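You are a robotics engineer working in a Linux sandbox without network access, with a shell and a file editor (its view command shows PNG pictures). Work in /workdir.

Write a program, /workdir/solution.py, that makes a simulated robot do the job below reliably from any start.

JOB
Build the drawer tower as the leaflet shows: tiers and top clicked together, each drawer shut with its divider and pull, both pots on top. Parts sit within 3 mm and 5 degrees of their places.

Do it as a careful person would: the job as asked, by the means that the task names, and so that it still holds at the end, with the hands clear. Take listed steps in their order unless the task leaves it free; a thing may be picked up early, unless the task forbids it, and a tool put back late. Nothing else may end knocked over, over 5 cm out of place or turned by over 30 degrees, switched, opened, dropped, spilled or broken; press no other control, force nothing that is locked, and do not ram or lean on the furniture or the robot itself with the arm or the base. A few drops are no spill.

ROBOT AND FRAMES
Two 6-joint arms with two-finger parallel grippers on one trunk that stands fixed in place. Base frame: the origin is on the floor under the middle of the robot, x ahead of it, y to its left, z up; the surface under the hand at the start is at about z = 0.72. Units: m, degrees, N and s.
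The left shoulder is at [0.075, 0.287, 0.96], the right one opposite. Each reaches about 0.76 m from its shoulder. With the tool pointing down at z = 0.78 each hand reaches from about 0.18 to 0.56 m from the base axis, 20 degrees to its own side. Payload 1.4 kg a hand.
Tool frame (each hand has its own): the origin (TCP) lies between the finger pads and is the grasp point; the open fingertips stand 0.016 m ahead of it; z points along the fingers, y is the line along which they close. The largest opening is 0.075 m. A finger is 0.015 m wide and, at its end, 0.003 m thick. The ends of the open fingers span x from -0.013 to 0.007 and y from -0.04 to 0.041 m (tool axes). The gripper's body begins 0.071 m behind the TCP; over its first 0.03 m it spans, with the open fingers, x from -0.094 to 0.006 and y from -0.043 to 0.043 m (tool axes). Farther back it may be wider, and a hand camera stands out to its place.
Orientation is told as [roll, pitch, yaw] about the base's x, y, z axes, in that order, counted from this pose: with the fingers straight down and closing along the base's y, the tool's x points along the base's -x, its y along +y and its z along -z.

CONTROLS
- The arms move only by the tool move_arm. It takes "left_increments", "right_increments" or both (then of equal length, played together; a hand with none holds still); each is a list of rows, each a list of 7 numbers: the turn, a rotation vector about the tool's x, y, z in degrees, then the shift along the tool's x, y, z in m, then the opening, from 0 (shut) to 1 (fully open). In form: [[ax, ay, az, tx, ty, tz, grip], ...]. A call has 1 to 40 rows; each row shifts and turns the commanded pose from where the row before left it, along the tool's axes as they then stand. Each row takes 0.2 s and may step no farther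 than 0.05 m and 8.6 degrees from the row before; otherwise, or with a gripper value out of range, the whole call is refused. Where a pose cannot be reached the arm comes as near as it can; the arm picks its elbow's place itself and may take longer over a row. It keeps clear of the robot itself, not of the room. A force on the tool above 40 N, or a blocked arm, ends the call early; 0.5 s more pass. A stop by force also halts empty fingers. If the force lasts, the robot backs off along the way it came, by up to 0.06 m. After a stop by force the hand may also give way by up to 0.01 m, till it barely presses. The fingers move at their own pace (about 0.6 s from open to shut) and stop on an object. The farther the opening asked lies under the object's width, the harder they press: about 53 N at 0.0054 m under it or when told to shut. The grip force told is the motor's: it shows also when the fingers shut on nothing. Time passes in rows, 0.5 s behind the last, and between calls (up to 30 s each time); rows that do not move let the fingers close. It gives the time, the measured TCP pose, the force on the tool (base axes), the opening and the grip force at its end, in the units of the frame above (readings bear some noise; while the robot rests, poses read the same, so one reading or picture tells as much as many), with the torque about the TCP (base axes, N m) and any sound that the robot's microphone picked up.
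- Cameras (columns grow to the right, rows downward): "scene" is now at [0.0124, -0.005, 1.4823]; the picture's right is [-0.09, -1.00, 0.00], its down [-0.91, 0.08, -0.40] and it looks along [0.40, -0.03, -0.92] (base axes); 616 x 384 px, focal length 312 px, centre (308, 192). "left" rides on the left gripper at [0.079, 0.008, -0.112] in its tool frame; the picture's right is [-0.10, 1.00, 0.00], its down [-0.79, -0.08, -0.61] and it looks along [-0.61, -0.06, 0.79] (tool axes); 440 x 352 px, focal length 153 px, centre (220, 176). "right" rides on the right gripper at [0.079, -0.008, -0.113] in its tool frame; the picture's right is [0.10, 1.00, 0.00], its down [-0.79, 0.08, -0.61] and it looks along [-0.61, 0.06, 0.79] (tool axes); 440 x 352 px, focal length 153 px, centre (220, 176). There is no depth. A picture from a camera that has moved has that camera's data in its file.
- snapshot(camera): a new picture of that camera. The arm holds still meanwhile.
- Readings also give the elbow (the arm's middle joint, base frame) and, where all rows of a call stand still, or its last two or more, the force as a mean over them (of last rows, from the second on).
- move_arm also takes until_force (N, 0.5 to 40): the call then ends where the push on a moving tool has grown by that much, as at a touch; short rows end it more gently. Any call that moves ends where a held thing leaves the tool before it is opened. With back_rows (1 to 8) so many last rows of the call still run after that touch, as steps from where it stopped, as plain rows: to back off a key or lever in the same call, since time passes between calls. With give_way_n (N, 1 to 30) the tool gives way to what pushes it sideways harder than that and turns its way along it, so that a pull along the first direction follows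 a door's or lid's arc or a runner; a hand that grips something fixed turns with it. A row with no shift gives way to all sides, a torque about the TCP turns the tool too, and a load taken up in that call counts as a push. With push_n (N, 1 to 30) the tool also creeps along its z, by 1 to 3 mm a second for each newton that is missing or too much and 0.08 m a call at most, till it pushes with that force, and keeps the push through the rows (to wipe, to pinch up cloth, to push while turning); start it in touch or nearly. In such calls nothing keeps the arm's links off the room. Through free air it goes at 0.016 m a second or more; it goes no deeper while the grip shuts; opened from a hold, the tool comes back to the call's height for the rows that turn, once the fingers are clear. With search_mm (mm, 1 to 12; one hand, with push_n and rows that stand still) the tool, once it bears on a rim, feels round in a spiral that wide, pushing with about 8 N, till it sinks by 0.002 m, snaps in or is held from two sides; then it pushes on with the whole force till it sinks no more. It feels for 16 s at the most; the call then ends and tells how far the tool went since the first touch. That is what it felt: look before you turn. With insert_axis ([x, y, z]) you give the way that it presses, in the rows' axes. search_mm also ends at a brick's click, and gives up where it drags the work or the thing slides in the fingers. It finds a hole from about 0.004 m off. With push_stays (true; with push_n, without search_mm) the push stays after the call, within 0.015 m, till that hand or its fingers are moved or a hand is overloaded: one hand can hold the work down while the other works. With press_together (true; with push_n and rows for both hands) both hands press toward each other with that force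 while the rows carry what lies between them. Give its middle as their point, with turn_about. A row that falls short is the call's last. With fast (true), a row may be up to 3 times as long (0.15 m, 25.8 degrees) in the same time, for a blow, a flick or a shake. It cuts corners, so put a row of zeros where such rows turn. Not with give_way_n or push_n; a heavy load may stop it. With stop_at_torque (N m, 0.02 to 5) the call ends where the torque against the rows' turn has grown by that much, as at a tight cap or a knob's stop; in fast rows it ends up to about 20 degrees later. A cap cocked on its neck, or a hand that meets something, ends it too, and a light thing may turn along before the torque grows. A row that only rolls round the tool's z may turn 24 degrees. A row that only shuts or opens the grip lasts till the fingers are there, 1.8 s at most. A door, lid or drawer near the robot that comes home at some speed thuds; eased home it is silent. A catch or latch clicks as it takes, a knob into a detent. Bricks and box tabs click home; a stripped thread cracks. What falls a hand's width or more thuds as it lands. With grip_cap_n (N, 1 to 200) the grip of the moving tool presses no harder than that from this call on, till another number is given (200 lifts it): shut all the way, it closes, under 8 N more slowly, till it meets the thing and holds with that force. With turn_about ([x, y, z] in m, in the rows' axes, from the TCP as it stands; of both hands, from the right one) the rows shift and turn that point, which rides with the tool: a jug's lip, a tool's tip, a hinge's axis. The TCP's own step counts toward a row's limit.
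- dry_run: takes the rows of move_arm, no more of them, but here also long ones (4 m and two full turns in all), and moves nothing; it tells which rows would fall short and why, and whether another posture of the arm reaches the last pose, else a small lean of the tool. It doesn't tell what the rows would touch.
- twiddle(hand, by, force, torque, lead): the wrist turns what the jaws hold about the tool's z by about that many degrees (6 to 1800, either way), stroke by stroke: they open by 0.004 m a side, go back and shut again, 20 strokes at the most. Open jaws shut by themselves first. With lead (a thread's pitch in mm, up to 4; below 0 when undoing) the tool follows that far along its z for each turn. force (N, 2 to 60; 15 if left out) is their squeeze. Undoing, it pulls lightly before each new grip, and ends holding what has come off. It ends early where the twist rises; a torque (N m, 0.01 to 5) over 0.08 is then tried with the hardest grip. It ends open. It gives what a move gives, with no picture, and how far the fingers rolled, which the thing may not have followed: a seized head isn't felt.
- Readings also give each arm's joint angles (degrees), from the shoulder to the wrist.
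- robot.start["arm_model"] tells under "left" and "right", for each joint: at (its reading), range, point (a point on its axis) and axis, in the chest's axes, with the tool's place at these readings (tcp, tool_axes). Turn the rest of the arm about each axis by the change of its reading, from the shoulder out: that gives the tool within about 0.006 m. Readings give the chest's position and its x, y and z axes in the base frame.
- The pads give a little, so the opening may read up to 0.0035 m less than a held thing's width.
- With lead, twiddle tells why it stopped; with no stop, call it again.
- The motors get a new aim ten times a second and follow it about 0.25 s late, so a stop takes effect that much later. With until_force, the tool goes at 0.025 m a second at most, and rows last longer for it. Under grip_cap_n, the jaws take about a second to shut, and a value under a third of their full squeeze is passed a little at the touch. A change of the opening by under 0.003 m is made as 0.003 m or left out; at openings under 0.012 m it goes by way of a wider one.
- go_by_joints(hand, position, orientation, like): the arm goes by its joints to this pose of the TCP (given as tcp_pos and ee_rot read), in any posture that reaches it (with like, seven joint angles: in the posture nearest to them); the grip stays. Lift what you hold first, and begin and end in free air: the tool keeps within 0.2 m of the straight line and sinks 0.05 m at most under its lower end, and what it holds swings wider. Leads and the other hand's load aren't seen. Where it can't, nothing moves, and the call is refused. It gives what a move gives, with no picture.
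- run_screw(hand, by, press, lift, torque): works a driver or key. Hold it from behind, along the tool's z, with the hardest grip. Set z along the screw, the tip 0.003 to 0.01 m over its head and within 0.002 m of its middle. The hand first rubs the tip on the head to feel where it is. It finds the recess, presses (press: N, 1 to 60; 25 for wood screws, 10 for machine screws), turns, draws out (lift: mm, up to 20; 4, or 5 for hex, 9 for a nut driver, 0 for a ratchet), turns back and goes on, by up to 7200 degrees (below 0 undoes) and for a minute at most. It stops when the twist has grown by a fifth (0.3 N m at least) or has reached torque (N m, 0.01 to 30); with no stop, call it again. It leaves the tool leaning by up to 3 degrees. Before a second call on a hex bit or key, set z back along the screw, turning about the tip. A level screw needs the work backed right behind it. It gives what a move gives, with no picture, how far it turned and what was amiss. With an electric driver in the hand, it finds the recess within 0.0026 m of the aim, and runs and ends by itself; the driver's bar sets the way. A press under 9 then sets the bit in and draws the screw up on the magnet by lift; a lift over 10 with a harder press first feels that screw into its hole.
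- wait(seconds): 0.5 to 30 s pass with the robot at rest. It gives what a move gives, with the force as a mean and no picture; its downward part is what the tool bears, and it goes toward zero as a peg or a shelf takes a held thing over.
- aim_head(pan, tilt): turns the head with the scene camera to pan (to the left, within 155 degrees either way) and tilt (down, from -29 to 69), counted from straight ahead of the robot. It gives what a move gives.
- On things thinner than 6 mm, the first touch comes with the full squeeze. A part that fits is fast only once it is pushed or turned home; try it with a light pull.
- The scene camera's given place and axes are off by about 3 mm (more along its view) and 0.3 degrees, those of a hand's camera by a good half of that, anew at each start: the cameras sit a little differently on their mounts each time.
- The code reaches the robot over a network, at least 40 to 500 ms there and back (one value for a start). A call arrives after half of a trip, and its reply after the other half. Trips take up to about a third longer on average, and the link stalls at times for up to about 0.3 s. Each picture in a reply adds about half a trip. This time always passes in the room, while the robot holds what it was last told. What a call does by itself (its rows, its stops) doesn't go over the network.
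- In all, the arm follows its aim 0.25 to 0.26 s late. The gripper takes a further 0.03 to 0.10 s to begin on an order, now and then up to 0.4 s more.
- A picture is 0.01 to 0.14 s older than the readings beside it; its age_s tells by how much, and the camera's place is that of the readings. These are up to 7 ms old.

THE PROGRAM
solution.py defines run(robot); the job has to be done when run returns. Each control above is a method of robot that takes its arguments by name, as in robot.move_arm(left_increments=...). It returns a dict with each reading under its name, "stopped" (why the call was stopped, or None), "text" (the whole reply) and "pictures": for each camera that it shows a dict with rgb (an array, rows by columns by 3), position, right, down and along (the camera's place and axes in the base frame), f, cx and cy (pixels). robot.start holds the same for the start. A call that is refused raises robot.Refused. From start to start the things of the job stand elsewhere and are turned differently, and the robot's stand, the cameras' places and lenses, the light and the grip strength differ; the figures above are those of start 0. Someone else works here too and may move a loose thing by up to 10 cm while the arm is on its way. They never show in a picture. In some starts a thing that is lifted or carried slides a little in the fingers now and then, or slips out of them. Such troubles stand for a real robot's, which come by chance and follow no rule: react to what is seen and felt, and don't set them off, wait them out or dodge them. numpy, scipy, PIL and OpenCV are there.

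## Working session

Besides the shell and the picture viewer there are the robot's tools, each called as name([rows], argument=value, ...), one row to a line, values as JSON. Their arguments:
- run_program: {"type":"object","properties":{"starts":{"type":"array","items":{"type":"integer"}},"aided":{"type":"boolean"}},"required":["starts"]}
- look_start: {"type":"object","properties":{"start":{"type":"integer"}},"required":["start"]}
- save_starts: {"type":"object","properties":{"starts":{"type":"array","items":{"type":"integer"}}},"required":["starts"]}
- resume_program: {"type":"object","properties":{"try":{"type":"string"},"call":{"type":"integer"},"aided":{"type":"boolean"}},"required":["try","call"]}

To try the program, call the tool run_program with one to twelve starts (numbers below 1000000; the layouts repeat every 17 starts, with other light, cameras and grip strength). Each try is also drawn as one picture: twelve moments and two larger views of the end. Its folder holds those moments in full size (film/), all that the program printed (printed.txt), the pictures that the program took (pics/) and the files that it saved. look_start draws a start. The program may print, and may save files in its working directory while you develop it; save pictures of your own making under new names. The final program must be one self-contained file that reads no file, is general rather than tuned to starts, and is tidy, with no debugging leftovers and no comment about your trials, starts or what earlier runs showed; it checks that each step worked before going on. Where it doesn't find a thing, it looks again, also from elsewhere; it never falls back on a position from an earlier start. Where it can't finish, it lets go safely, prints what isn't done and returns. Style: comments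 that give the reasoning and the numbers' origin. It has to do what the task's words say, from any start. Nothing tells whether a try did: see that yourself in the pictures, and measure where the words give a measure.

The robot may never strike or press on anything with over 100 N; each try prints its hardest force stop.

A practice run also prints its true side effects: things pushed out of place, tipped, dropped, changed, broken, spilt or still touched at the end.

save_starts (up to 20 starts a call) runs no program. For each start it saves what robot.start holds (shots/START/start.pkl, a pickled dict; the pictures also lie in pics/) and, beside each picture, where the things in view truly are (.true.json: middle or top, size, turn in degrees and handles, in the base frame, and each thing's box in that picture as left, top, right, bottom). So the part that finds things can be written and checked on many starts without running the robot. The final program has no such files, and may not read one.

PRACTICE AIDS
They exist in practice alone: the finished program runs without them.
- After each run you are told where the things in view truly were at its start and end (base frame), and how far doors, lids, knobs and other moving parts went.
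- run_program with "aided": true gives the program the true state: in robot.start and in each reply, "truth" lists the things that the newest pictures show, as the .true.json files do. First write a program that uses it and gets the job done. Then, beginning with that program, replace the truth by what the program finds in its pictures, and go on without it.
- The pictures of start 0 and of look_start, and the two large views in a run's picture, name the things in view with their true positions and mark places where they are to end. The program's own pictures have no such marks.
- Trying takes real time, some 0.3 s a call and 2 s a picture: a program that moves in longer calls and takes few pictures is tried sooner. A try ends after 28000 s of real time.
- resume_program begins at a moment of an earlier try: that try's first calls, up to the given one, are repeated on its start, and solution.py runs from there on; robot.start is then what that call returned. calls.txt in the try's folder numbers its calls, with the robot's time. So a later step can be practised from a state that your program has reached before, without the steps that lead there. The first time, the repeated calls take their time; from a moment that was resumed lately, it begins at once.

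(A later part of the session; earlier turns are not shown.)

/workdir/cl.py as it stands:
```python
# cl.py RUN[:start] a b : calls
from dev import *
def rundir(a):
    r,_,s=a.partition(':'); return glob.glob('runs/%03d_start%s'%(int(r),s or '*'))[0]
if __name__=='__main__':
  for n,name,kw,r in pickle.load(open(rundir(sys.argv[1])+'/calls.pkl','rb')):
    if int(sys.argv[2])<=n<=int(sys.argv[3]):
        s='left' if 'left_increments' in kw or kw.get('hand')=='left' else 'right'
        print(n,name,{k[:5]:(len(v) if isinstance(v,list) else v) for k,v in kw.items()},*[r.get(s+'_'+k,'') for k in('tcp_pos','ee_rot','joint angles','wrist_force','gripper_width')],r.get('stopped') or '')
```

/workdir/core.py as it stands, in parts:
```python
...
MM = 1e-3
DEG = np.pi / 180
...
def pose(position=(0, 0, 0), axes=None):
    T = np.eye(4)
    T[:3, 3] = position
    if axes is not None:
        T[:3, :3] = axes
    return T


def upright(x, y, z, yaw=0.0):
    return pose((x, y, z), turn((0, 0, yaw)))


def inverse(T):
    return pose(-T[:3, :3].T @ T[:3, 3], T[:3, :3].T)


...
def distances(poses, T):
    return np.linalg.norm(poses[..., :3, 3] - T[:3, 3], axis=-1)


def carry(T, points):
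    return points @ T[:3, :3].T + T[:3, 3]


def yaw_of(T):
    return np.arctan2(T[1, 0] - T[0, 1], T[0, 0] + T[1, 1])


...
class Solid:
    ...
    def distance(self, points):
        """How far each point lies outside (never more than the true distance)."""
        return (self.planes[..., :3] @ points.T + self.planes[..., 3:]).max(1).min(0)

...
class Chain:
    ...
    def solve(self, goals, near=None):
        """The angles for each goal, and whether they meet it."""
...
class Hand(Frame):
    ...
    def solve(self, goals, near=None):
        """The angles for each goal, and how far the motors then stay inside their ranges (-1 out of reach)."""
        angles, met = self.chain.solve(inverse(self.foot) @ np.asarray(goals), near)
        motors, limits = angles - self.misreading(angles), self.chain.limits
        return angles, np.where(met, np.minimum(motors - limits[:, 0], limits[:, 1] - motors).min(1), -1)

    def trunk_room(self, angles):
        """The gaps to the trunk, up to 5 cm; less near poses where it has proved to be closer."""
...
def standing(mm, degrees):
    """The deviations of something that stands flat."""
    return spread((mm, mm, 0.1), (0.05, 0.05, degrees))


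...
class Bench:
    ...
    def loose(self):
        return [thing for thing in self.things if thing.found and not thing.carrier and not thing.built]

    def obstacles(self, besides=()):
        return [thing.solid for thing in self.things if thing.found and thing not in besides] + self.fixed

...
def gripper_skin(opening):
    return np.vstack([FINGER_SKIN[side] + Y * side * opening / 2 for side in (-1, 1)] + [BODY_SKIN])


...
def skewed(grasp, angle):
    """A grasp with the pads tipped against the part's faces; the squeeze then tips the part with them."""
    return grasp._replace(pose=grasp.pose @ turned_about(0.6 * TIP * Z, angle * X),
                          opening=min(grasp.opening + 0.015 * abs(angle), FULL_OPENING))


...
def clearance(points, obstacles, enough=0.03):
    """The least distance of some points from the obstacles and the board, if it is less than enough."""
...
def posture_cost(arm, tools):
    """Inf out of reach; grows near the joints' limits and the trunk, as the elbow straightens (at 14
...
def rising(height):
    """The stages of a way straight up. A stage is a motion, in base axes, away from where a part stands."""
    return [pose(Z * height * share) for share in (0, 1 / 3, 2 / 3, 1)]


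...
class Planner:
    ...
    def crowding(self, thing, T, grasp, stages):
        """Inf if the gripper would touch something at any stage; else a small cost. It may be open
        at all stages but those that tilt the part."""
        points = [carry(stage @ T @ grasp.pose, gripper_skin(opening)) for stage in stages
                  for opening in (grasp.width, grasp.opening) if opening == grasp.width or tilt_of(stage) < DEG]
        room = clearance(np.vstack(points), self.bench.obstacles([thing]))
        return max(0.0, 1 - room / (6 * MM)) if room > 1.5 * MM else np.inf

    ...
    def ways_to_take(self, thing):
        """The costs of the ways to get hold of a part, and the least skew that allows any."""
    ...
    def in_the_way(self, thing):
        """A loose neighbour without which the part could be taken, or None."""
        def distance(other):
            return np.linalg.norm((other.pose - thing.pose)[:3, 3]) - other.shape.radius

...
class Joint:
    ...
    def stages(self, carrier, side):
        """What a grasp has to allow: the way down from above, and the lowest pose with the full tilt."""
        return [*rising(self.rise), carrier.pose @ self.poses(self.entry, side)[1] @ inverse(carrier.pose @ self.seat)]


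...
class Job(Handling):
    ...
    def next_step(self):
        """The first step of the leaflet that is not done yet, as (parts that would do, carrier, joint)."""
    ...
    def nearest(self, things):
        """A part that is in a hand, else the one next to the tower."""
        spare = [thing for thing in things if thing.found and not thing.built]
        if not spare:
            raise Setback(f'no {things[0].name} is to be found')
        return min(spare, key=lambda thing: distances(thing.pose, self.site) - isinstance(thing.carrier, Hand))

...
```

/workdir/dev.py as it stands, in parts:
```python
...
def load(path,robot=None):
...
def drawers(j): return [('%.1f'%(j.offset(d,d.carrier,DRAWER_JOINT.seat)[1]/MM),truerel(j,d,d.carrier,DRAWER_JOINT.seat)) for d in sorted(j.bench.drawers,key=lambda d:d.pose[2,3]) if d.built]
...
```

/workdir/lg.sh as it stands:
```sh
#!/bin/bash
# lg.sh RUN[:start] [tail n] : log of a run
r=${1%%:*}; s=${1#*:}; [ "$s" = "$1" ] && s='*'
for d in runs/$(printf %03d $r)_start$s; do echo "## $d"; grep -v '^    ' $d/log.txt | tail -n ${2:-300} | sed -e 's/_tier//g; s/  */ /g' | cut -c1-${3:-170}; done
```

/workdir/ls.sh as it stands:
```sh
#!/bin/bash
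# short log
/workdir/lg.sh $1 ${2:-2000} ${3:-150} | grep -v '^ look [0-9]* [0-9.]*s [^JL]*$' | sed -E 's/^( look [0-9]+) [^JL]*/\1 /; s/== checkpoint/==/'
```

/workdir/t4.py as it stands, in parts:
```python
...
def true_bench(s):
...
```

```bash
cd /workdir && cat > sm.sh <<'EOF'
#!/bin/bash
# sm.sh RUN[:start] : the unusual lines of each log
r=${1%%:*}; s=${1#*:}; [ "$s" = "$1" ] && s='*'
for d in runs/$(printf %03d $r)_start$s; do echo "## $d $(grep -c ^DONE $d/log.txt)"; grep -E 'SETBACK|UNDONE|FAILED|MOVED|!!|Error|skew|Refused' $d/log.txt | grep -v 'None heard: snap' | sed -E "s/_tier//g; s/  */ /g; s/'//g; s/\[advance, /[/; s/^UNDONE.*/UNDONE/" | awk '{k=$1 $2 $3; if ($1=="SETBACK") k=$3 $4 $5 $6 $7; if (k==p) n++; else n=0; p=k; if (n<'${3:-2}') print; else if (n=='${3:-2}') print " ..."}' | cut -c1-${2:-130} | head -${4:-16}; done
EOF
./sm.sh 40:243; ./sm.sh 40:244; ./sm.sh 40:245; ./sm.sh 40:246; ./ls.sh 40:243 2000 170 | head -40
```

```text
## runs/040_start243 0
 insert drawer 1 FAILED [ 0.1 -5. 34.4 -2.1 -0.3 0.6] true [ -0.1 7.2 34.8 -179. ] tilt 3
 insert drawer -1 FAILED [-0.5 -5.2 34.6 -2.3 -0.7 0. ] true [ 0.7 7.9 34.8 179. ] tilt 3
 insert drawer 1 FAILED [ 0.2 -4.5 34.4 -1.9 -0.1 -0.1] true [ -0.8 6.4 34.8 -180. ] tilt 3
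 insert drawer -1 FAILED [-0.3 -5. 34.5 -1.9 -0.3 -0.1] true [ 0. 7.2 34.8 -180. ] tilt 3
 insert drawer 1 FAILED [ 0.3 -5.2 34.1 -2.1 -0. 0.4] true [ -0.7 7.9 34.8 -180. ] tilt 3
SETBACK n=81 the drawer would not go in [build_in]
SETBACK n=87 the tower is not in its place [build_in]
SETBACK n=93 the tower is not in its place [build_in]
 ...
UNDONE
## runs/040_start244 0
 insert drawer 1 FAILED [ 0. -4.2 35.6 -1. -0.6 0.1] true [-0.6 -3.5 37.8 1. ] tilt 1
 insert divider 1 FAILED [-1.4 1.4 28.7 0.7 -0.7 0.1] true [ 4.2 0.7 29.5 1. ] tilt 1
 insert divider -1 FAILED [-4.6 0.1 -0.2 -0.3 0.5 0.2] true [0. 0.7 0.5 1. ] tilt 1
 insert divider 1 FAILED [-1.6 -0.3 28.9 0.2 -0.3 0.1] true [ 2.8 -0.7 30.5 1. ] tilt 0
 insert divider -1 FAILED [-2.4 1. 26.7 -0.6 -3.4 0.4] true [ 2.8 0.7 27.5 1. ] tilt 3
 insert divider 1 FAILED [-1.7 1.5 28.8 0.9 -0.3 0.1] true [ 3.5 1.4 30.5 0. ] tilt 1
SETBACK n=215 the divider would not go in [build_in]
 insert divider 1 FAILED [ 1.7 0.2 27.1 -0.5 3.2 -0.2] true [-2.1 0. 26.5 0. ] tilt 3
 insert divider -1 FAILED [ 1.2 1.8 28.5 0.4 0. 0.4] true [-3.5 1.4 29.5 0. ] tilt 1
 insert divider 1 FAILED [ 4.5 0.4 -0.2 -0.4 0.1 -0.2] true [-0.7 0. 0.5 0. ] tilt 1
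 insert divider -1 FAILED [ 1.7 1.2 28.5 0.5 0.1 -0.1] true [-3.5 1.4 29.5 0. ] tilt 1
 insert divider 1 FAILED [ 1.1 0.9 26.6 0.2 2.1 -0.1] true [-2.8 0.7 28.5 0. ] tilt 3
SETBACK n=255 the divider would not go in [build_in]
 insert divider 1 FAILED [-1.3 -0.3 28.1 0.1 -0.1 0.1] true [ 4.2 -0.7 29.5 0. ] tilt 1
 insert divider -1 FAILED [-4.3 0.3 -0.7 -0.6 0.3 0.1] true [0.7 0. 0.5 0. ] tilt 1
 insert divider 1 FAILED [-1.7 0.1 28.3 0.3 -0.1 0.4] true [ 3.5 0. 29.5 0. ] tilt 1
## runs/040_start245 1
 insert divider 1 FAILED [-2. 0.9 29.5 0.5 0.4 -0.4] true [-2.1 1.4 30.5 0. ] tilt 1
## runs/040_start246 1
## runs/040_start243
 survey n=3 15 wanted; not met: []
== stock call 18 t=62 real 104
 grasp drawer right [-8. 58. 31.] x [1. 0. 0.] w 2.2 n=24
 put_down drawer [ 0.297 -0.364]
 look 36 JUMP purple [-4.9 4.2 0. 0. -0. -0.4]
 grasp purple left [ 48. -12. 35.] x [ 0. -1. 0.] w 8.4 n=41
 put_down purple [ 0.34 -0.02]
== s0 call 48 t=117 real 228
STEP drawer [0.252 0.248] n=49
 grasp drawer left [-19. -58. 40.] x [-1. 0. 0.] w 1.9 n=54
 insert drawer 1 FAILED [ 0.1 -5. 34.4 -2.1 -0.3 0.6] true [ -0.1 7.2 34.8 -179. ] tilt 3
 insert drawer -1 FAILED [-0.5 -5.2 34.6 -2.3 -0.7 0. ] true [ 0.7 7.9 34.8 179. ] tilt 3
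 insert drawer 1 FAILED [ 0.2 -4.5 34.4 -1.9 -0.1 -0.1] true [ -0.8 6.4 34.8 -180. ] tilt 3
 insert drawer -1 FAILED [-0.3 -5. 34.5 -1.9 -0.3 -0.1] true [ 0. 7.2 34.8 -180. ] tilt 3
 insert drawer 1 FAILED [ 0.3 -5.2 34.1 -2.1 -0. 0.4] true [ -0.7 7.9 34.8 -180. ] tilt 3
SETBACK n=81 the drawer would not go in ['advance', 'build_in']
== b81 call 81 t=179 real 337
Setback: the drawer would not go in
STEP drawer [0.274 0.478] n=85
 look 87 LOST:purple
SETBACK n=87 the tower is not in its place ['advance', 'build_in']
== b87 call 87 t=194 real 359
Setback: the tower is not in its place
STEP drawer [0.273 0.479] n=91
 look 93 LOST:purple
SETBACK n=93 the tower is not in its place ['advance', 'build_in']
== b93 call 93 t=208 real 387
Setback: the tower is not in its place
STEP drawer [0.272 0.48 ] n=97
 put_down drawer [0.245 0.239]
 grasp drawer right [ 22. -58. 31.] x [1. 0. 0.] w 1.9 n=110
 look 112 LOST:purple
SETBACK n=112 the tower is not in its place ['advance', 'build_in']
== b112 call 112 t=248 real 437
Setback: the tower is not in its place
STEP drawer [ 0.272 -0.479] n=116
 look 118 LOST:purple
SETBACK n=118 the tower is not in its place ['advance', 'build_in']
== b118 call 118 t=264 real 461
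```

```bash
cd /workdir && ./lg.sh 40:242 2000 200 | sed -n '/STEP pull/,/SETBACK/p' | head -32; python3 cl.py 40:242 92 99
```

```text
STEP pull [ 0.247 -0.062] n=64
 look 66 0.1s drawer:40/1.00/0.92 purple:141/0.91/0.91 drawer:165/0.81/0.87
 look 68 0.0s pull:106/0.92/0.87
 grasp pull left [-8. 0. 21.] x [-0.9 0. -0.5] w 23.6 n=71
 look 73 0.2s top_tray:80/0.91/0.86 drawer:94/0.76/0.85 pull:65/0.85/0.86 purple:141/0.84/0.88 drawer:87/1.00/0.93
 look 76 0.2s top_tray:116/0.88/0.86 drawer:56/0.84/0.89 pull:65/0.80/0.78 purple:134/0.90/0.90 drawer:79/0.91/0.93
 look 78 0.2s top_tray:97/0.94/0.86 drawer:77/0.95/0.90 pull:63/0.71/0.77 purple:137/0.82/0.91 drawer:67/1.00/0.95
 insert pull 1 FAILED [ 2.2 0.5 18.3 0.5 0.4 -0.1] true [ 0.7 0.6 19.2 0. ] tilt 1
 look 81 0.2s top_tray:116/0.80/0.86 drawer:54/0.93/0.92 pull:65/0.83/0.76 purple:134/0.91/0.91 drawer:77/0.92/0.93
 look 84 0.3s top_tray:98/0.91/0.86 drawer:77/0.94/0.84 pull:63/0.78/0.78 purple:137/0.84/0.91 drawer:68/0.99/0.94
 insert pull 1 FAILED [ 1.5 0.4 18.3 0.6 0.6 -0.3] true [ 1.4 -0.2 18.2 0. ] tilt 1
 look 87 0.2s top_tray:116/0.91/0.89 drawer:57/0.81/0.86 pull:65/0.88/0.79 purple:134/0.89/0.92 drawer:78/0.95/0.94
 look 90 0.1s top_tray:97/0.85/0.87 drawer:78/0.83/0.78 pull:63/0.83/0.85 purple:136/0.83/0.91 drawer:67/1.00/0.95
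 insert pull 1 FAILED [ 1.8 0.2 18.7 0.1 0.4 -0. ] true [ 1.4 -0.2 19.2 0. ] tilt 1
 look 93 0.4s top_tray:116/0.91/0.86 drawer:56/0.89/0.87 pull:65/0.78/0.76 purple:135/0.91/0.91 drawer:78/0.92/0.93
 look 95 0.2s top_tray:76/0.95/0.90 drawer:88/0.85/0.81 pull:65/0.71/0.75 purple:134/0.89/0.93 drawer:71/0.99/0.97
 insert pull 1 FAILED [11.3 -1.2 19.5 0. -1.7 0.3] true [11.3 -1.6 19.2 0. ] tilt 1
 look 98 0.1s top_tray:115/0.94/0.87 drawer:57/0.82/0.86 pull:65/0.83/0.80 purple:134/0.82/0.89 drawer:80/0.88/0.94
 look 102 0.2s top_tray:96/0.93/0.84 drawer:78/0.88/0.85 pull:63/0.81/0.77 purple:137/0.87/0.93 drawer:68/1.00/0.98
 insert pull 1 FAILED [ 1.3 0.3 18.7 0.3 0.6 -0.1] true [ 2.1 0.6 19.2 0. ] tilt 1
SETBACK n=102 the pull would not go in ['advance', 'build_in']
STEP pull [0.245 0.42 ] n=106
 look 108 0.1s top_tray:80/0.97/0.92 drawer:94/0.95/0.86 pull:67/0.88/0.87 purple:142/0.89/0.94 drawer:86/1.00/0.96
 look 111 0.1s top_tray:115/0.87/0.91 drawer:57/0.84/0.84 pull:67/0.82/0.76 purple:134/0.90/0.92 drawer:79/0.87/0.93
 look 113 0.2s top_tray:76/0.92/0.91 drawer:89/0.94/0.86 pull:65/0.83/0.78 purple:135/0.81/0.88 drawer:71/1.00/0.97 JUMP pull [ 0.2 -0. -0.6 0. 4. -0. ]
 insert pull 1 FAILED [11. -0.3 20.1 0.2 2.2 0. ] true [12. -0.9 19.2 0. ] tilt 2
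 look 116 0.1s top_tray:112/0.98/0.90 drawer:59/0.86/0.88 pull:66/0.82/0.73 purple:135/0.90/0.93 drawer:82/0.98/0.92
 look 120 0.2s top_tray:82/0.94/0.91 drawer:92/0.79/0.83 pull:66/0.71/0.68 purple:133/0.86/0.90 drawer:70/1.00/0.97
 insert pull 1 FAILED [10. -0.4 20.2 0. -1.6 0.1] true [11.3 -0.2 19.2 0. ] tilt 5
 look 123 0.2s top_tray:112/0.96/0.91 drawer:58/0.90/0.80 pull:65/0.82/0.69 purple:133/0.89/0.91 drawer:81/0.89/0.93
 look 126 0.2s top_tray:85/0.87/0.83 drawer:81/0.98/0.79 pull:65/0.80/0.78 purple:138/0.83/0.89 drawer:70/1.00/0.95
 insert pull 1 FAILED [ 0.3 -0.8 19.3 0.6 0.4 -0.2] true [ 0.3 -0.2 18.2 -1. ] tilt 3
92 move_arm {'left_': 5} [0.2934, -0.0567, 0.7981] [12.3, -16.6, -48.6] [61.6, 40.4, 0.0, 92.5, 33.7, 105.6, 12.9] [-1.1, 4.0, -0.1] 0.0236 
93 snapshot {'camer': 'left'}      
94 move_arm {'left_': 12} [0.3051, -0.0581, 0.7886] [-0.7, -31.5, -42.4] [57.0, 31.8, 0.0, 113.6, 3.8, 96.9, 12.5] [1.4, -2.8, 2.7] 0.0236 
95 snapshot {'camer': 'left'}      
96 move_arm {'left_': 4} [0.3, -0.049, 0.8021] [-0.5, -29.7, -43.0] [56.7, 28.9, 0.0, 113.7, 8.2, 96.3, 11.9] [-0.4, -3.0, -0.1] 0.0236 
97 move_arm {'left_': 5} [0.2941, -0.0571, 0.799] [12.7, -16.5, -48.4] [61.7, 40.6, 0.0, 91.9, 34.2, 106.1, 13.3] [-4.0, 7.7, 1.1] 0.0236 
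98 snapshot {'camer': 'left'}      
99 move_arm {'left_': 1} [0.2955, -0.0571, 0.7971] [12.5, -16.1, -48.5] [61.4, 41.1, 0.0, 91.4, 34.5, 105.7, 12.9] [-2.1, 1.1, 0.1] 0.0236 
```

```bash
cd /workdir && cat > t19.py <<'EOF'
from dev import *
j=load('runs/040_start%s/ck_%s.pkl'%tuple(sys.argv[1:3])); b=j.bench
things,c,joint=j.next_step(); t=j.nearest(things); seat=c.pose@joint.seat; G=j.planner.grasps[t.shape]
print(t.name,t.pose[:3,3],yaw_of(t.pose)/DEG,'starts',len(j.planner.ways_to_take(t)[0]),'seat',seat[:3,3])
for g in G:
    if g.opening-g.width<.012: continue
    row=[]
    for arm in b.arms:
        for side in (1,-1):
            st=joint.stages(c,side); tools=np.array([s@seat@g.pose for s in st]); a,m=arm.hand.solve(tools)
            row.append('%4.1f m%3.0f r%3.0f'%(posture_cost(arm,tools).max(),max(m.min()/DEG,-9),arm.hand.trunk_room(a).min()/MM))
    cr=[j.planner.crowding(t,seat,g,joint.stages(c,s)) for s in (1,-1)]
    if np.isfinite(cr).any(): print((g.pose[:3,3]/MM).round(),g.pose[:3,0].round(1),'%.1f'%g.cost,row,np.round(cr,1))
EOF
python3 t19.py 239 b83; python3 t19.py 237 b87 | head -3; grep -A3 "STEP pull" runs/040_start239/log.txt | head
```

```text
pull [ 0.202 -0.227  0.726] -103.85241584951218 starts 0 seat [ 0.293 -0.068  0.748]
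[ 0.  0. 20.] [1. 0. 0.] 0.0 [' inf m -9 r 29', ' inf m -9 r -4', ' 1.1 m 35 r  5', ' inf m 40 r-21'] [0.4 0.4]
[ 0.  0. 20.] [-1.  0.  0.] 0.0 [' inf m -9 r 49', ' 0.0 m 23 r 20', ' 0.0 m 32 r 36', ' 0.0 m 25 r 15'] [0.4 0.4]
[ 4.  0. 21.] [ 1.   0.  -0.3] 0.2 [' inf m -9 r 40', ' inf m -9 r 15', ' 0.0 m 24 r 21', ' inf m 31 r -4'] [0.4 0.4]
[-4.  0. 21.] [-1.   0.  -0.3] 0.2 [' 0.0 m 23 r 33', ' inf m 50 r -2', ' 0.2 m 23 r 13', ' inf m 13 r-12'] [0.4 inf]
[ 8.  0. 21.] [ 0.9  0.  -0.5] 1.3 [' inf m -9 r 25', ' inf m -9 r 31', ' 0.7 m 10 r 36', ' 0.4 m 21 r 11'] [0.4 0.4]
[-8.  0. 21.] [-0.9  0.  -0.5] 1.3 [' 0.2 m 51 r 13', ' inf m 52 r-11', ' inf m 13 r -9', ' inf m -2 r-31'] [0.5 inf]
[11.  0. 20.] [ 0.7  0.  -0.7] 4.5 [' inf m -9 r 20', ' inf m -9 r 33', ' inf m -6 r 48', ' 0.5 m 11 r 22'] [0.4 0.4]
[ 0. -8. 20.] [0. 1. 0.] 0.0 [' inf m -4 r 22', ' inf m 30 r -6', ' inf m -9 r -1', ' inf m -9 r-27'] [ 0. inf]
[  0. -13.  21.] [0.  1.  0.3] 0.2 [' inf m -9 r -4', ' inf m 21 r-23', ' inf m -9 r-17', ' inf m -9 r-36'] [ 0. inf]
pull [ 0.19  -0.077  0.726] 119.6799268753565 starts 0 seat [ 0.293 -0.036  0.748]
[ 0.  0. 20.] [1. 0. 0.] 0.0 [' inf m -9 r 15', ' inf m -9 r-13', ' 0.0 m 37 r 21', ' inf m 41 r -7'] [0.4 0.5]
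[ 0.  0. 20.] [-1.  0.  0.] 0.0 [' 0.8 m 10 r 49', ' 0.1 m 35 r 14', ' 0.0 m 29 r 50', ' 0.0 m 23 r 21'] [0.4 0.4]
STEP pull [ 0.205 -0.229] n=80
  look 83 0.1s drawer:51/1.00/0.89 purple_tier:106/0.94/0.79
SETBACK n=83 there is no way to grasp the pull ['advance', 'build_in', 'fetch']
== checkpoint b83 call 83 t=161 real 284
--
STEP pull [ 0.202 -0.227] n=87
SETBACK n=87 there is no way to grasp the pull ['advance', 'build_in', 'fetch']
== checkpoint b87 call 87 t=169 real 297
Setback: there is no way to grasp the pull
STEP pull [ 0.202 -0.227] n=89
```

```bash
cd /workdir && grep -h -A4 "STEP pull \[ 0.[12][09]" runs/0*_start1/log.txt | grep -v look | head; cat > t20.py <<'EOF'
from dev import *
j=load('runs/040_start%s/ck_%s.pkl'%tuple(sys.argv[1:3])); b=j.bench
things,c,joint=j.next_step(); t=j.nearest(things); G=j.planner.grasps[t.shape]; R=[]
for skew in (0,14,-14,24,-24,33,-33):
  for g0 in G:
    if g0.opening-g0.width<.012: continue
    g=skewed(g0,skew*DEG); st=rising(.03)
    for arm in b.arms:
        tools=np.array([s@t.pose@g.pose for s in st]); a,m=arm.hand.solve(tools); r=arm.hand.trunk_room(a)
        if m.min()>-.5: R.append((min(m.min()/DEG-5,r.min()/MM-1,a[:,2].min()/DEG-27),arm.side,skew,g0.width,g0.pose[:3,0].round(1),'m',(m/DEG).round(),'r',(r/MM).round(),(a[0]/DEG).round(),j.planner.crowding(t,t.pose,g,st)))
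for r in sorted(R,key=lambda r:-r[0])[:10]: print(*r[1:])
print(b.arms[1].chain.limits.T/DEG)
EOF
python3 t20.py 239 b83; python3 t20.py 237 b87
```

```text
STEP pull [ 0.198 -0.228] n=87
!! [90 t=194 move_arm] stopped in row 32 (right hand): the arm was blocked (arm near the robot's body); the commanded pose is now the measured one right hand out of reach, approached as far as the arm can: row 32 (row 32: the arm would meet the robot's body; short by 0.024 m and 0.0 degrees)|stops so far: 1|stopped in row 32 (right hand): the arm was blocked (arm near the robot's body); the commanded pose is now the measured one
Traceback (most recent call last):
  File "/workdir/dev.py", line 75, in main
--
STEP pull [ 0.199 -0.228] n=85
Traceback (most recent call last):
  File "/workdir/dev.py", line 75, in main
    try: f(job or Job(log))
--
right 0 0.03 [ 0.  -0.7  0.7] m [44. 43. 41. 39.] r [27. 27. 26. 24.] [  8.  49. 122.  50.  75.  16.] inf
right 24 0.03 [ 0.  -0.7  0.7] m [34. 32. 31. 29.] r [36. 32. 25. 24.] [ 21.  56. 112.  61.  88.  25.] inf
right 33 0.03 [ 0.  -0.7  0.7] m [29. 28. 27. 25.] r [31. 31. 28. 25.] [ 26.  60. 107.  65.  93.  28.] inf
right 14 0.03 [ 0.  -0.7  0.7] m [38. 37. 35. 34.] r [35. 32. 28. 21.] [ 16.  53. 116.  56.  83.  22.] inf
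right -14 0.03 [ 0.  -0.7  0.7] m [48. 47. 46. 44.] r [15. 17. 27. 21.] [ -1.  49. 126.  46.  67.  10.] inf
right 0 0.03 [ 0.  -0.9  0.5] m [42. 42. 42. 42.] r [13. 17. 25. 26.] [ 10.  38. 132.  39.  78.  21.] inf
right 14 0.03 [ 0.  -0.9  0.5] m [48. 47. 45. 43.] r [11. 18. 26. 22.] [ 19.  42. 126.  46.  86.  27.] inf
right 24 0.03 [ 0.  -0.9  0.5] m [43. 41. 40. 38.] r [10. 11. 20. 24.] [ 24.  46. 121.  52.  92.  32.] inf
right 33 0.03 [ 0.  -0.9  0.5] m [37. 36. 34. 33.] r [ 8.  8. 10. 20.] [ 29.  51. 116.  57.  96.  36.] inf
left 33 0.03 [ 0.  -1.   0.3] m [45. 46. 46. 45.] r [ 8.  8.  9. 19.] [61. 74. 53. 37. 57. 56.] inf
[[-148.  -88.    2.  -88.    2. -118.]
 [ 173.  118.  175.   88.  178.  118.]]
right -33 0.016 [0.  0.9 0.5] m [36. 35. 34. 32.] r [23. 23. 23. 23.] [ 35.  56. 102.  50.  54.   6.] inf
right -24 0.016 [0.  0.9 0.5] m [34. 32. 31. 30.] r [20. 17. 17. 17.] [ 39.  55. 100.  52.  61.   9.] inf
right -33 0.03 [0.  0.7 0.7] m [24. 23. 22. 21.] r [15. 15. 15. 15.] [35. 64. 94. 62. 53.  5.] inf
right -33 0.016 [0.  0.7 0.7] m [21. 20. 19. 17.] r [28. 29. 29. 29.] [35. 66. 89. 65. 53.  5.] inf
right -33 0.016 [0.  1.  0.3] m [52. 52. 52. 51.] r [13. 15. 15. 15.] [ 36.  44. 119.  30.  55.   7.] inf
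right -14 0.016 [0.  0.9 0.5] m [30. 29. 28. 26.] r [22. 18. 11. 11.] [43. 55. 97. 56. 69. 12.] inf
right -24 0.016 [0.  1.  0.3] m [54. 52. 50. 48.] r [11. 13. 11. 11.] [ 40.  42. 117.  32.  63.  11.] inf
right -24 0.016 [0.  0.7 0.7] m [18. 17. 16. 15.] r [22. 22. 22. 22.] [39. 66. 86. 68. 60.  7.] inf
right -33 0.03 [0.  0.9 0.5] m [39. 38. 36. 35.] r [14.  9.  9.  9.] [ 36.  54. 107.  47.  54.   6.] inf
left 0 0.016 [0.  0.9 0.5] m [40. 40. 40. 40.] r [18. 13. 10.  9.] [ 51.  51. 100.  35.  59.  79.] inf
[[-148.  -88.    2.  -88.    2. -118.]
 [ 173.  118.  175.   88.  178.  118.]]
```

```bash
cd /workdir && cat >> t20.py <<'EOF'
print()
for r in sorted(R,key=lambda r:-r[0])[:12]:
    g=skewed(next(g for g in G if g.width==r[3] and (g.pose[:3,0].round(1)==r[4]).all()),r[2]*DEG)
    P=np.vstack([carry(s@t.pose@g.pose,gripper_skin(o)) for s in st for o in (g.width,g.opening)])
    print(r[1:5],'board %.1f'%((P[:,2].min()-BOARD_TOP)/MM),[(c,round(clearance(P+0*Z,[(so,T,c)],.01)/MM,1)) for so,T,c in b.obstacles([t]) if so.distance(carry(inverse(T),P)).min()<.002])
print(j.planner.in_the_way(t),[(nm(x),x.pose[:2,3],len(j.planner.ways_to_take(x)[0])) for x in b.loose() if distances(x.pose,t.pose)<.2])
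EOF
python3 t20.py 239 b83 | tail -13; python3 t20.py 237 b87 | tail -13
```

```text
('right', 0, 0.03, array([ 0. , -0.7,  0.7])) board -5.8 [('orange', np.float64(-5.8)), ('yellow', np.float64(-5.8))]
('right', 24, 0.03, array([ 0. , -0.7,  0.7])) board -24.2 [('orange', np.float64(-24.2)), ('yellow', np.float64(-24.2))]
('right', 33, 0.03, array([ 0. , -0.7,  0.7])) board -32.9 [('orange', np.float64(-32.9)), ('yellow', np.float64(-32.9))]
('right', 14, 0.03, array([ 0. , -0.7,  0.7])) board -15.6 [('orange', np.float64(-20.0)), ('yellow', np.float64(-15.6))]
('right', -14, 0.03, array([ 0. , -0.7,  0.7])) board -15.6 [('yellow', np.float64(-15.6))]
('right', 0, 0.03, array([ 0. , -0.9,  0.5])) board 2.8 [('orange', np.float64(-3.9)), ('yellow', np.float64(-0.6))]
('right', 14, 0.03, array([ 0. , -0.9,  0.5])) board -2.7 [('orange', np.float64(-19.3))]
('right', 24, 0.03, array([ 0. , -0.9,  0.5])) board -6.7 [('orange', np.float64(-20.7))]
('right', 33, 0.03, array([ 0. , -0.9,  0.5])) board -14.4 [('orange', np.float64(-20.6))]
('left', 33, 0.03, array([ 0. , -1. ,  0.3])) board -11.1 [('orange', np.float64(-20.1)), (None, np.float64(-11.1))]
('right', -14, 0.03, array([ 0. , -0.9,  0.5])) board -2.7 [('yellow', np.float64(-2.7))]
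('right', -24, 0.03, array([ 0. , -0.7,  0.7])) board -24.2 [('yellow', np.float64(-24.2))]
None [('pen_cup', array([ 0.288, -0.183]), 122), ('pull', array([ 0.295, -0.273]), 20), ('pull', array([ 0.313, -0.375]), 22), ('pull', array([ 0.202, -0.227]), 0)]
('right', -33, 0.016, array([0. , 0.9, 0.5])) board -11.1 [('purple', np.float64(-11.1)), ('grey', np.float64(-11.1))]
('right', -24, 0.016, array([0. , 0.9, 0.5])) board -4.2 [('purple', np.float64(-4.2)), ('grey', np.float64(-4.2))]
('right', -33, 0.03, array([0. , 0.7, 0.7])) board -32.9 [('purple', np.float64(-32.9)), ('grey', np.float64(-32.9)), ('orange', np.float64(-32.9))]
('right', -33, 0.016, array([0. , 0.7, 0.7])) board -30.1 [('purple', np.float64(-30.1)), ('grey', np.float64(-30.1)), ('orange', np.float64(-30.1))]
('right', -33, 0.016, array([0. , 1. , 0.3])) board -7.4 []
('right', -14, 0.016, array([0. , 0.9, 0.5])) board -1.2 [('purple', np.float64(-1.2)), ('grey', np.float64(-1.5))]
('right', -24, 0.016, array([0. , 1. , 0.3])) board -4.4 []
('right', -24, 0.016, array([0. , 0.7, 0.7])) board -22.1 [('purple', np.float64(-22.1)), ('grey', np.float64(-22.1))]
('right', -33, 0.03, array([0. , 0.9, 0.5])) board -14.4 [('grey', np.float64(-14.4))]
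('left', 0, 0.016, array([0. , 0.9, 0.5])) board 2.8 [('purple', np.float64(-4.4)), ('grey', np.float64(-1.5))]
('left', -14, 0.016, array([0. , 0.7, 0.7])) board -14.3 [('purple', np.float64(-14.3)), ('grey', np.float64(-14.3))]
('right', 0, 0.016, array([0. , 1. , 0.3])) board 3.4 [('purple', np.float64(-0.4))]
None [('pull', array([ 0.235, -0.202]), 6), ('pull', array([ 0.296, -0.194]), 24), ('pull', array([ 0.19 , -0.077]), 0)]
```

```bash
cd /workdir && cat > t21.py <<'EOF'
# graspability map of a lone part near the plate
from t4 import *
from multiprocessing import Pool
b=true_bench(0); p=Planner(b)
for t in b.things: t.found=False
t={'pull':b.pulls[0],'cup':b.cup,'pot':b.pot,'drawer':b.drawers[0]}[sys.argv[1]]; t.found=True
def one(a):
    x,y=a; s=''
    for yaw in np.arange(0,min(360,max(t.shape.period/DEG,1)),30):
        t.put(upright(x,y,BOARD_TOP,yaw*DEG),standing(1,1)); w,k=p.ways_to_take(t); s+='-' if not w else 'o' if k==0 else str(int(abs(k)/DEG/10))
    return s
ys=(-.42,-.34,-.26,-.18,-.1,-.02,.06)
for x in eval(sys.argv[2]): print(x,*Pool(2).map(one,[(x,y) for y in ys]))
EOF
export OMP_NUM_THREADS=1; time python3 t21.py pull "(.175,.186,.2,.215)"; python3 - <<'EOF'
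import json,numpy as np
P={}
for s in range(17):
    for t in json.load(open(f'/workdir/shots/{s}/pics/000_scene.true.json'))['things']: P.setdefault(t['name'],[]).append((round(t['centre'][0],3),round(t['centre'][1],3),s))
for k,v in P.items(): print(k,len(v),sorted(v)[:7])
EOF
```

```text
0.175 oooo-ooooo-o o--o--o--o-- o--o--o--o-- o--o--o--o-- o--o--o--o-- o--o--o--o-- o--o--o--o--
0.186 oooooooooooo oooooooooooo oooooooooooo oooooooooooo oooooooooooo oooooooooooo oooooooooooo
0.2 oooooooooooo oooooooooooo oooooooooooo oooooooooooo oooooooooooo oooooooooooo oooooooooooo
0.215 oooooooooooo oooooooooooo oooooooooooo oooooooooooo oooooooooooo oooooooooooo oooooooooooo
drawer tier 51 [(0.399, -0.083, 0), (0.428, -0.024, 1), (0.428, 0.101, 16), (0.43, 0.02, 7), (0.431, 0.018, 5), (0.441, 0.256, 16), (0.453, 0.426, 7)]
drawer pull 51 [(0.186, -0.317, 7), (0.189, -0.072, 16), (0.199, -0.228, 1), (0.208, -0.275, 0), (0.232, -0.193, 16), (0.239, -0.055, 4), (0.241, -0.025, 14)]
small drawer 51 [(0.222, 0.399, 7), (0.223, 0.395, 16), (0.226, 0.316, 1), (0.229, 0.146, 0), (0.246, 0.327, 0), (0.251, -0.12, 0), (0.254, 0.242, 5)]
drawer divider 51 [(0.376, -0.366, 0), (0.38, -0.27, 5), (0.381, -0.28, 7), (0.383, -0.2, 16), (0.387, -0.325, 1), (0.42, -0.371, 13), (0.423, -0.219, 4)]
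pen cup 17 [(0.204, -0.377, 0), (0.215, -0.197, 7), (0.218, -0.164, 5), (0.247, -0.253, 3), (0.269, -0.257, 14), (0.276, -0.199, 10), (0.286, -0.184, 1)]
clip pot 17 [(0.257, 0.106, 7), (0.286, -0.001, 0), (0.291, 0.125, 5), (0.299, 0.131, 4), (0.301, -0.033, 13), (0.301, 0.055, 6), (0.306, 0.141, 16)]
top tray 17 [(0.449, -0.24, 0), (0.449, -0.132, 5), (0.463, -0.112, 7), (0.486, -0.184, 1), (0.493, -0.031, 16), (0.5, -0.044, 4), (0.505, -0.072, 14)]
work board 17 [(0.356, -0.066, 0), (0.358, -0.026, 1), (0.358, 0.1, 16), (0.36, 0.02, 7), (0.37, 0.031, 5), (0.399, -0.071, 13), (0.409, 0.024, 12)]
real	0m5.899s
user	0m9.722s
sys	0m0.176s
```

```bash
cd /workdir && ls && wc -l src/*.py
```

```text
__pycache__
a1.py
a2.py
bel.py
build.py
c1.pkl
c1.py
c2.py
cl.py
core.py
core_old.py
dev.py
dv.py
dv_old.py
ed.py
full.py
g1.pkl
g1.py
g2.py
g3.py
geo.py
kin.py
lay.py
lg.sh
lk.py
ls.sh
mk.sh
pics
r1.py
r1_38_226.pkl
r1_38_228.pkl
r1_38_229.pkl
r1_38_230.pkl
r1_38_232.pkl
r1_38_233.pkl
r2.py
r3.py
r4.py
r5.py
raw.py
rp.py
rt.py
runs
sc.py
shots
sm.sh
so.py
solution.py
src
start0
t1.py
t10.py
t11.py
t12.py
t13.py
t14.py
t15.py
t16.py
t17.py
t18.py
t19.py
t2.py
t20.py
t21.py
t3.py
t4.py
t5.py
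t6.py
t7.py
t8.py
t8_0.pkl
t8_1.pkl
t9.py
v
vw.py
x1.py
xl.py
   107 src/10_geometry.py
   135 src/20_shapes.py
   115 src/25_belief.py
   280 src/30_vision.py
   274 src/40_arm.py
   235 src/50_bench.py
   287 src/60_planner.py
   246 src/70_handling.py
   385 src/80_job.py
  2064 total
```

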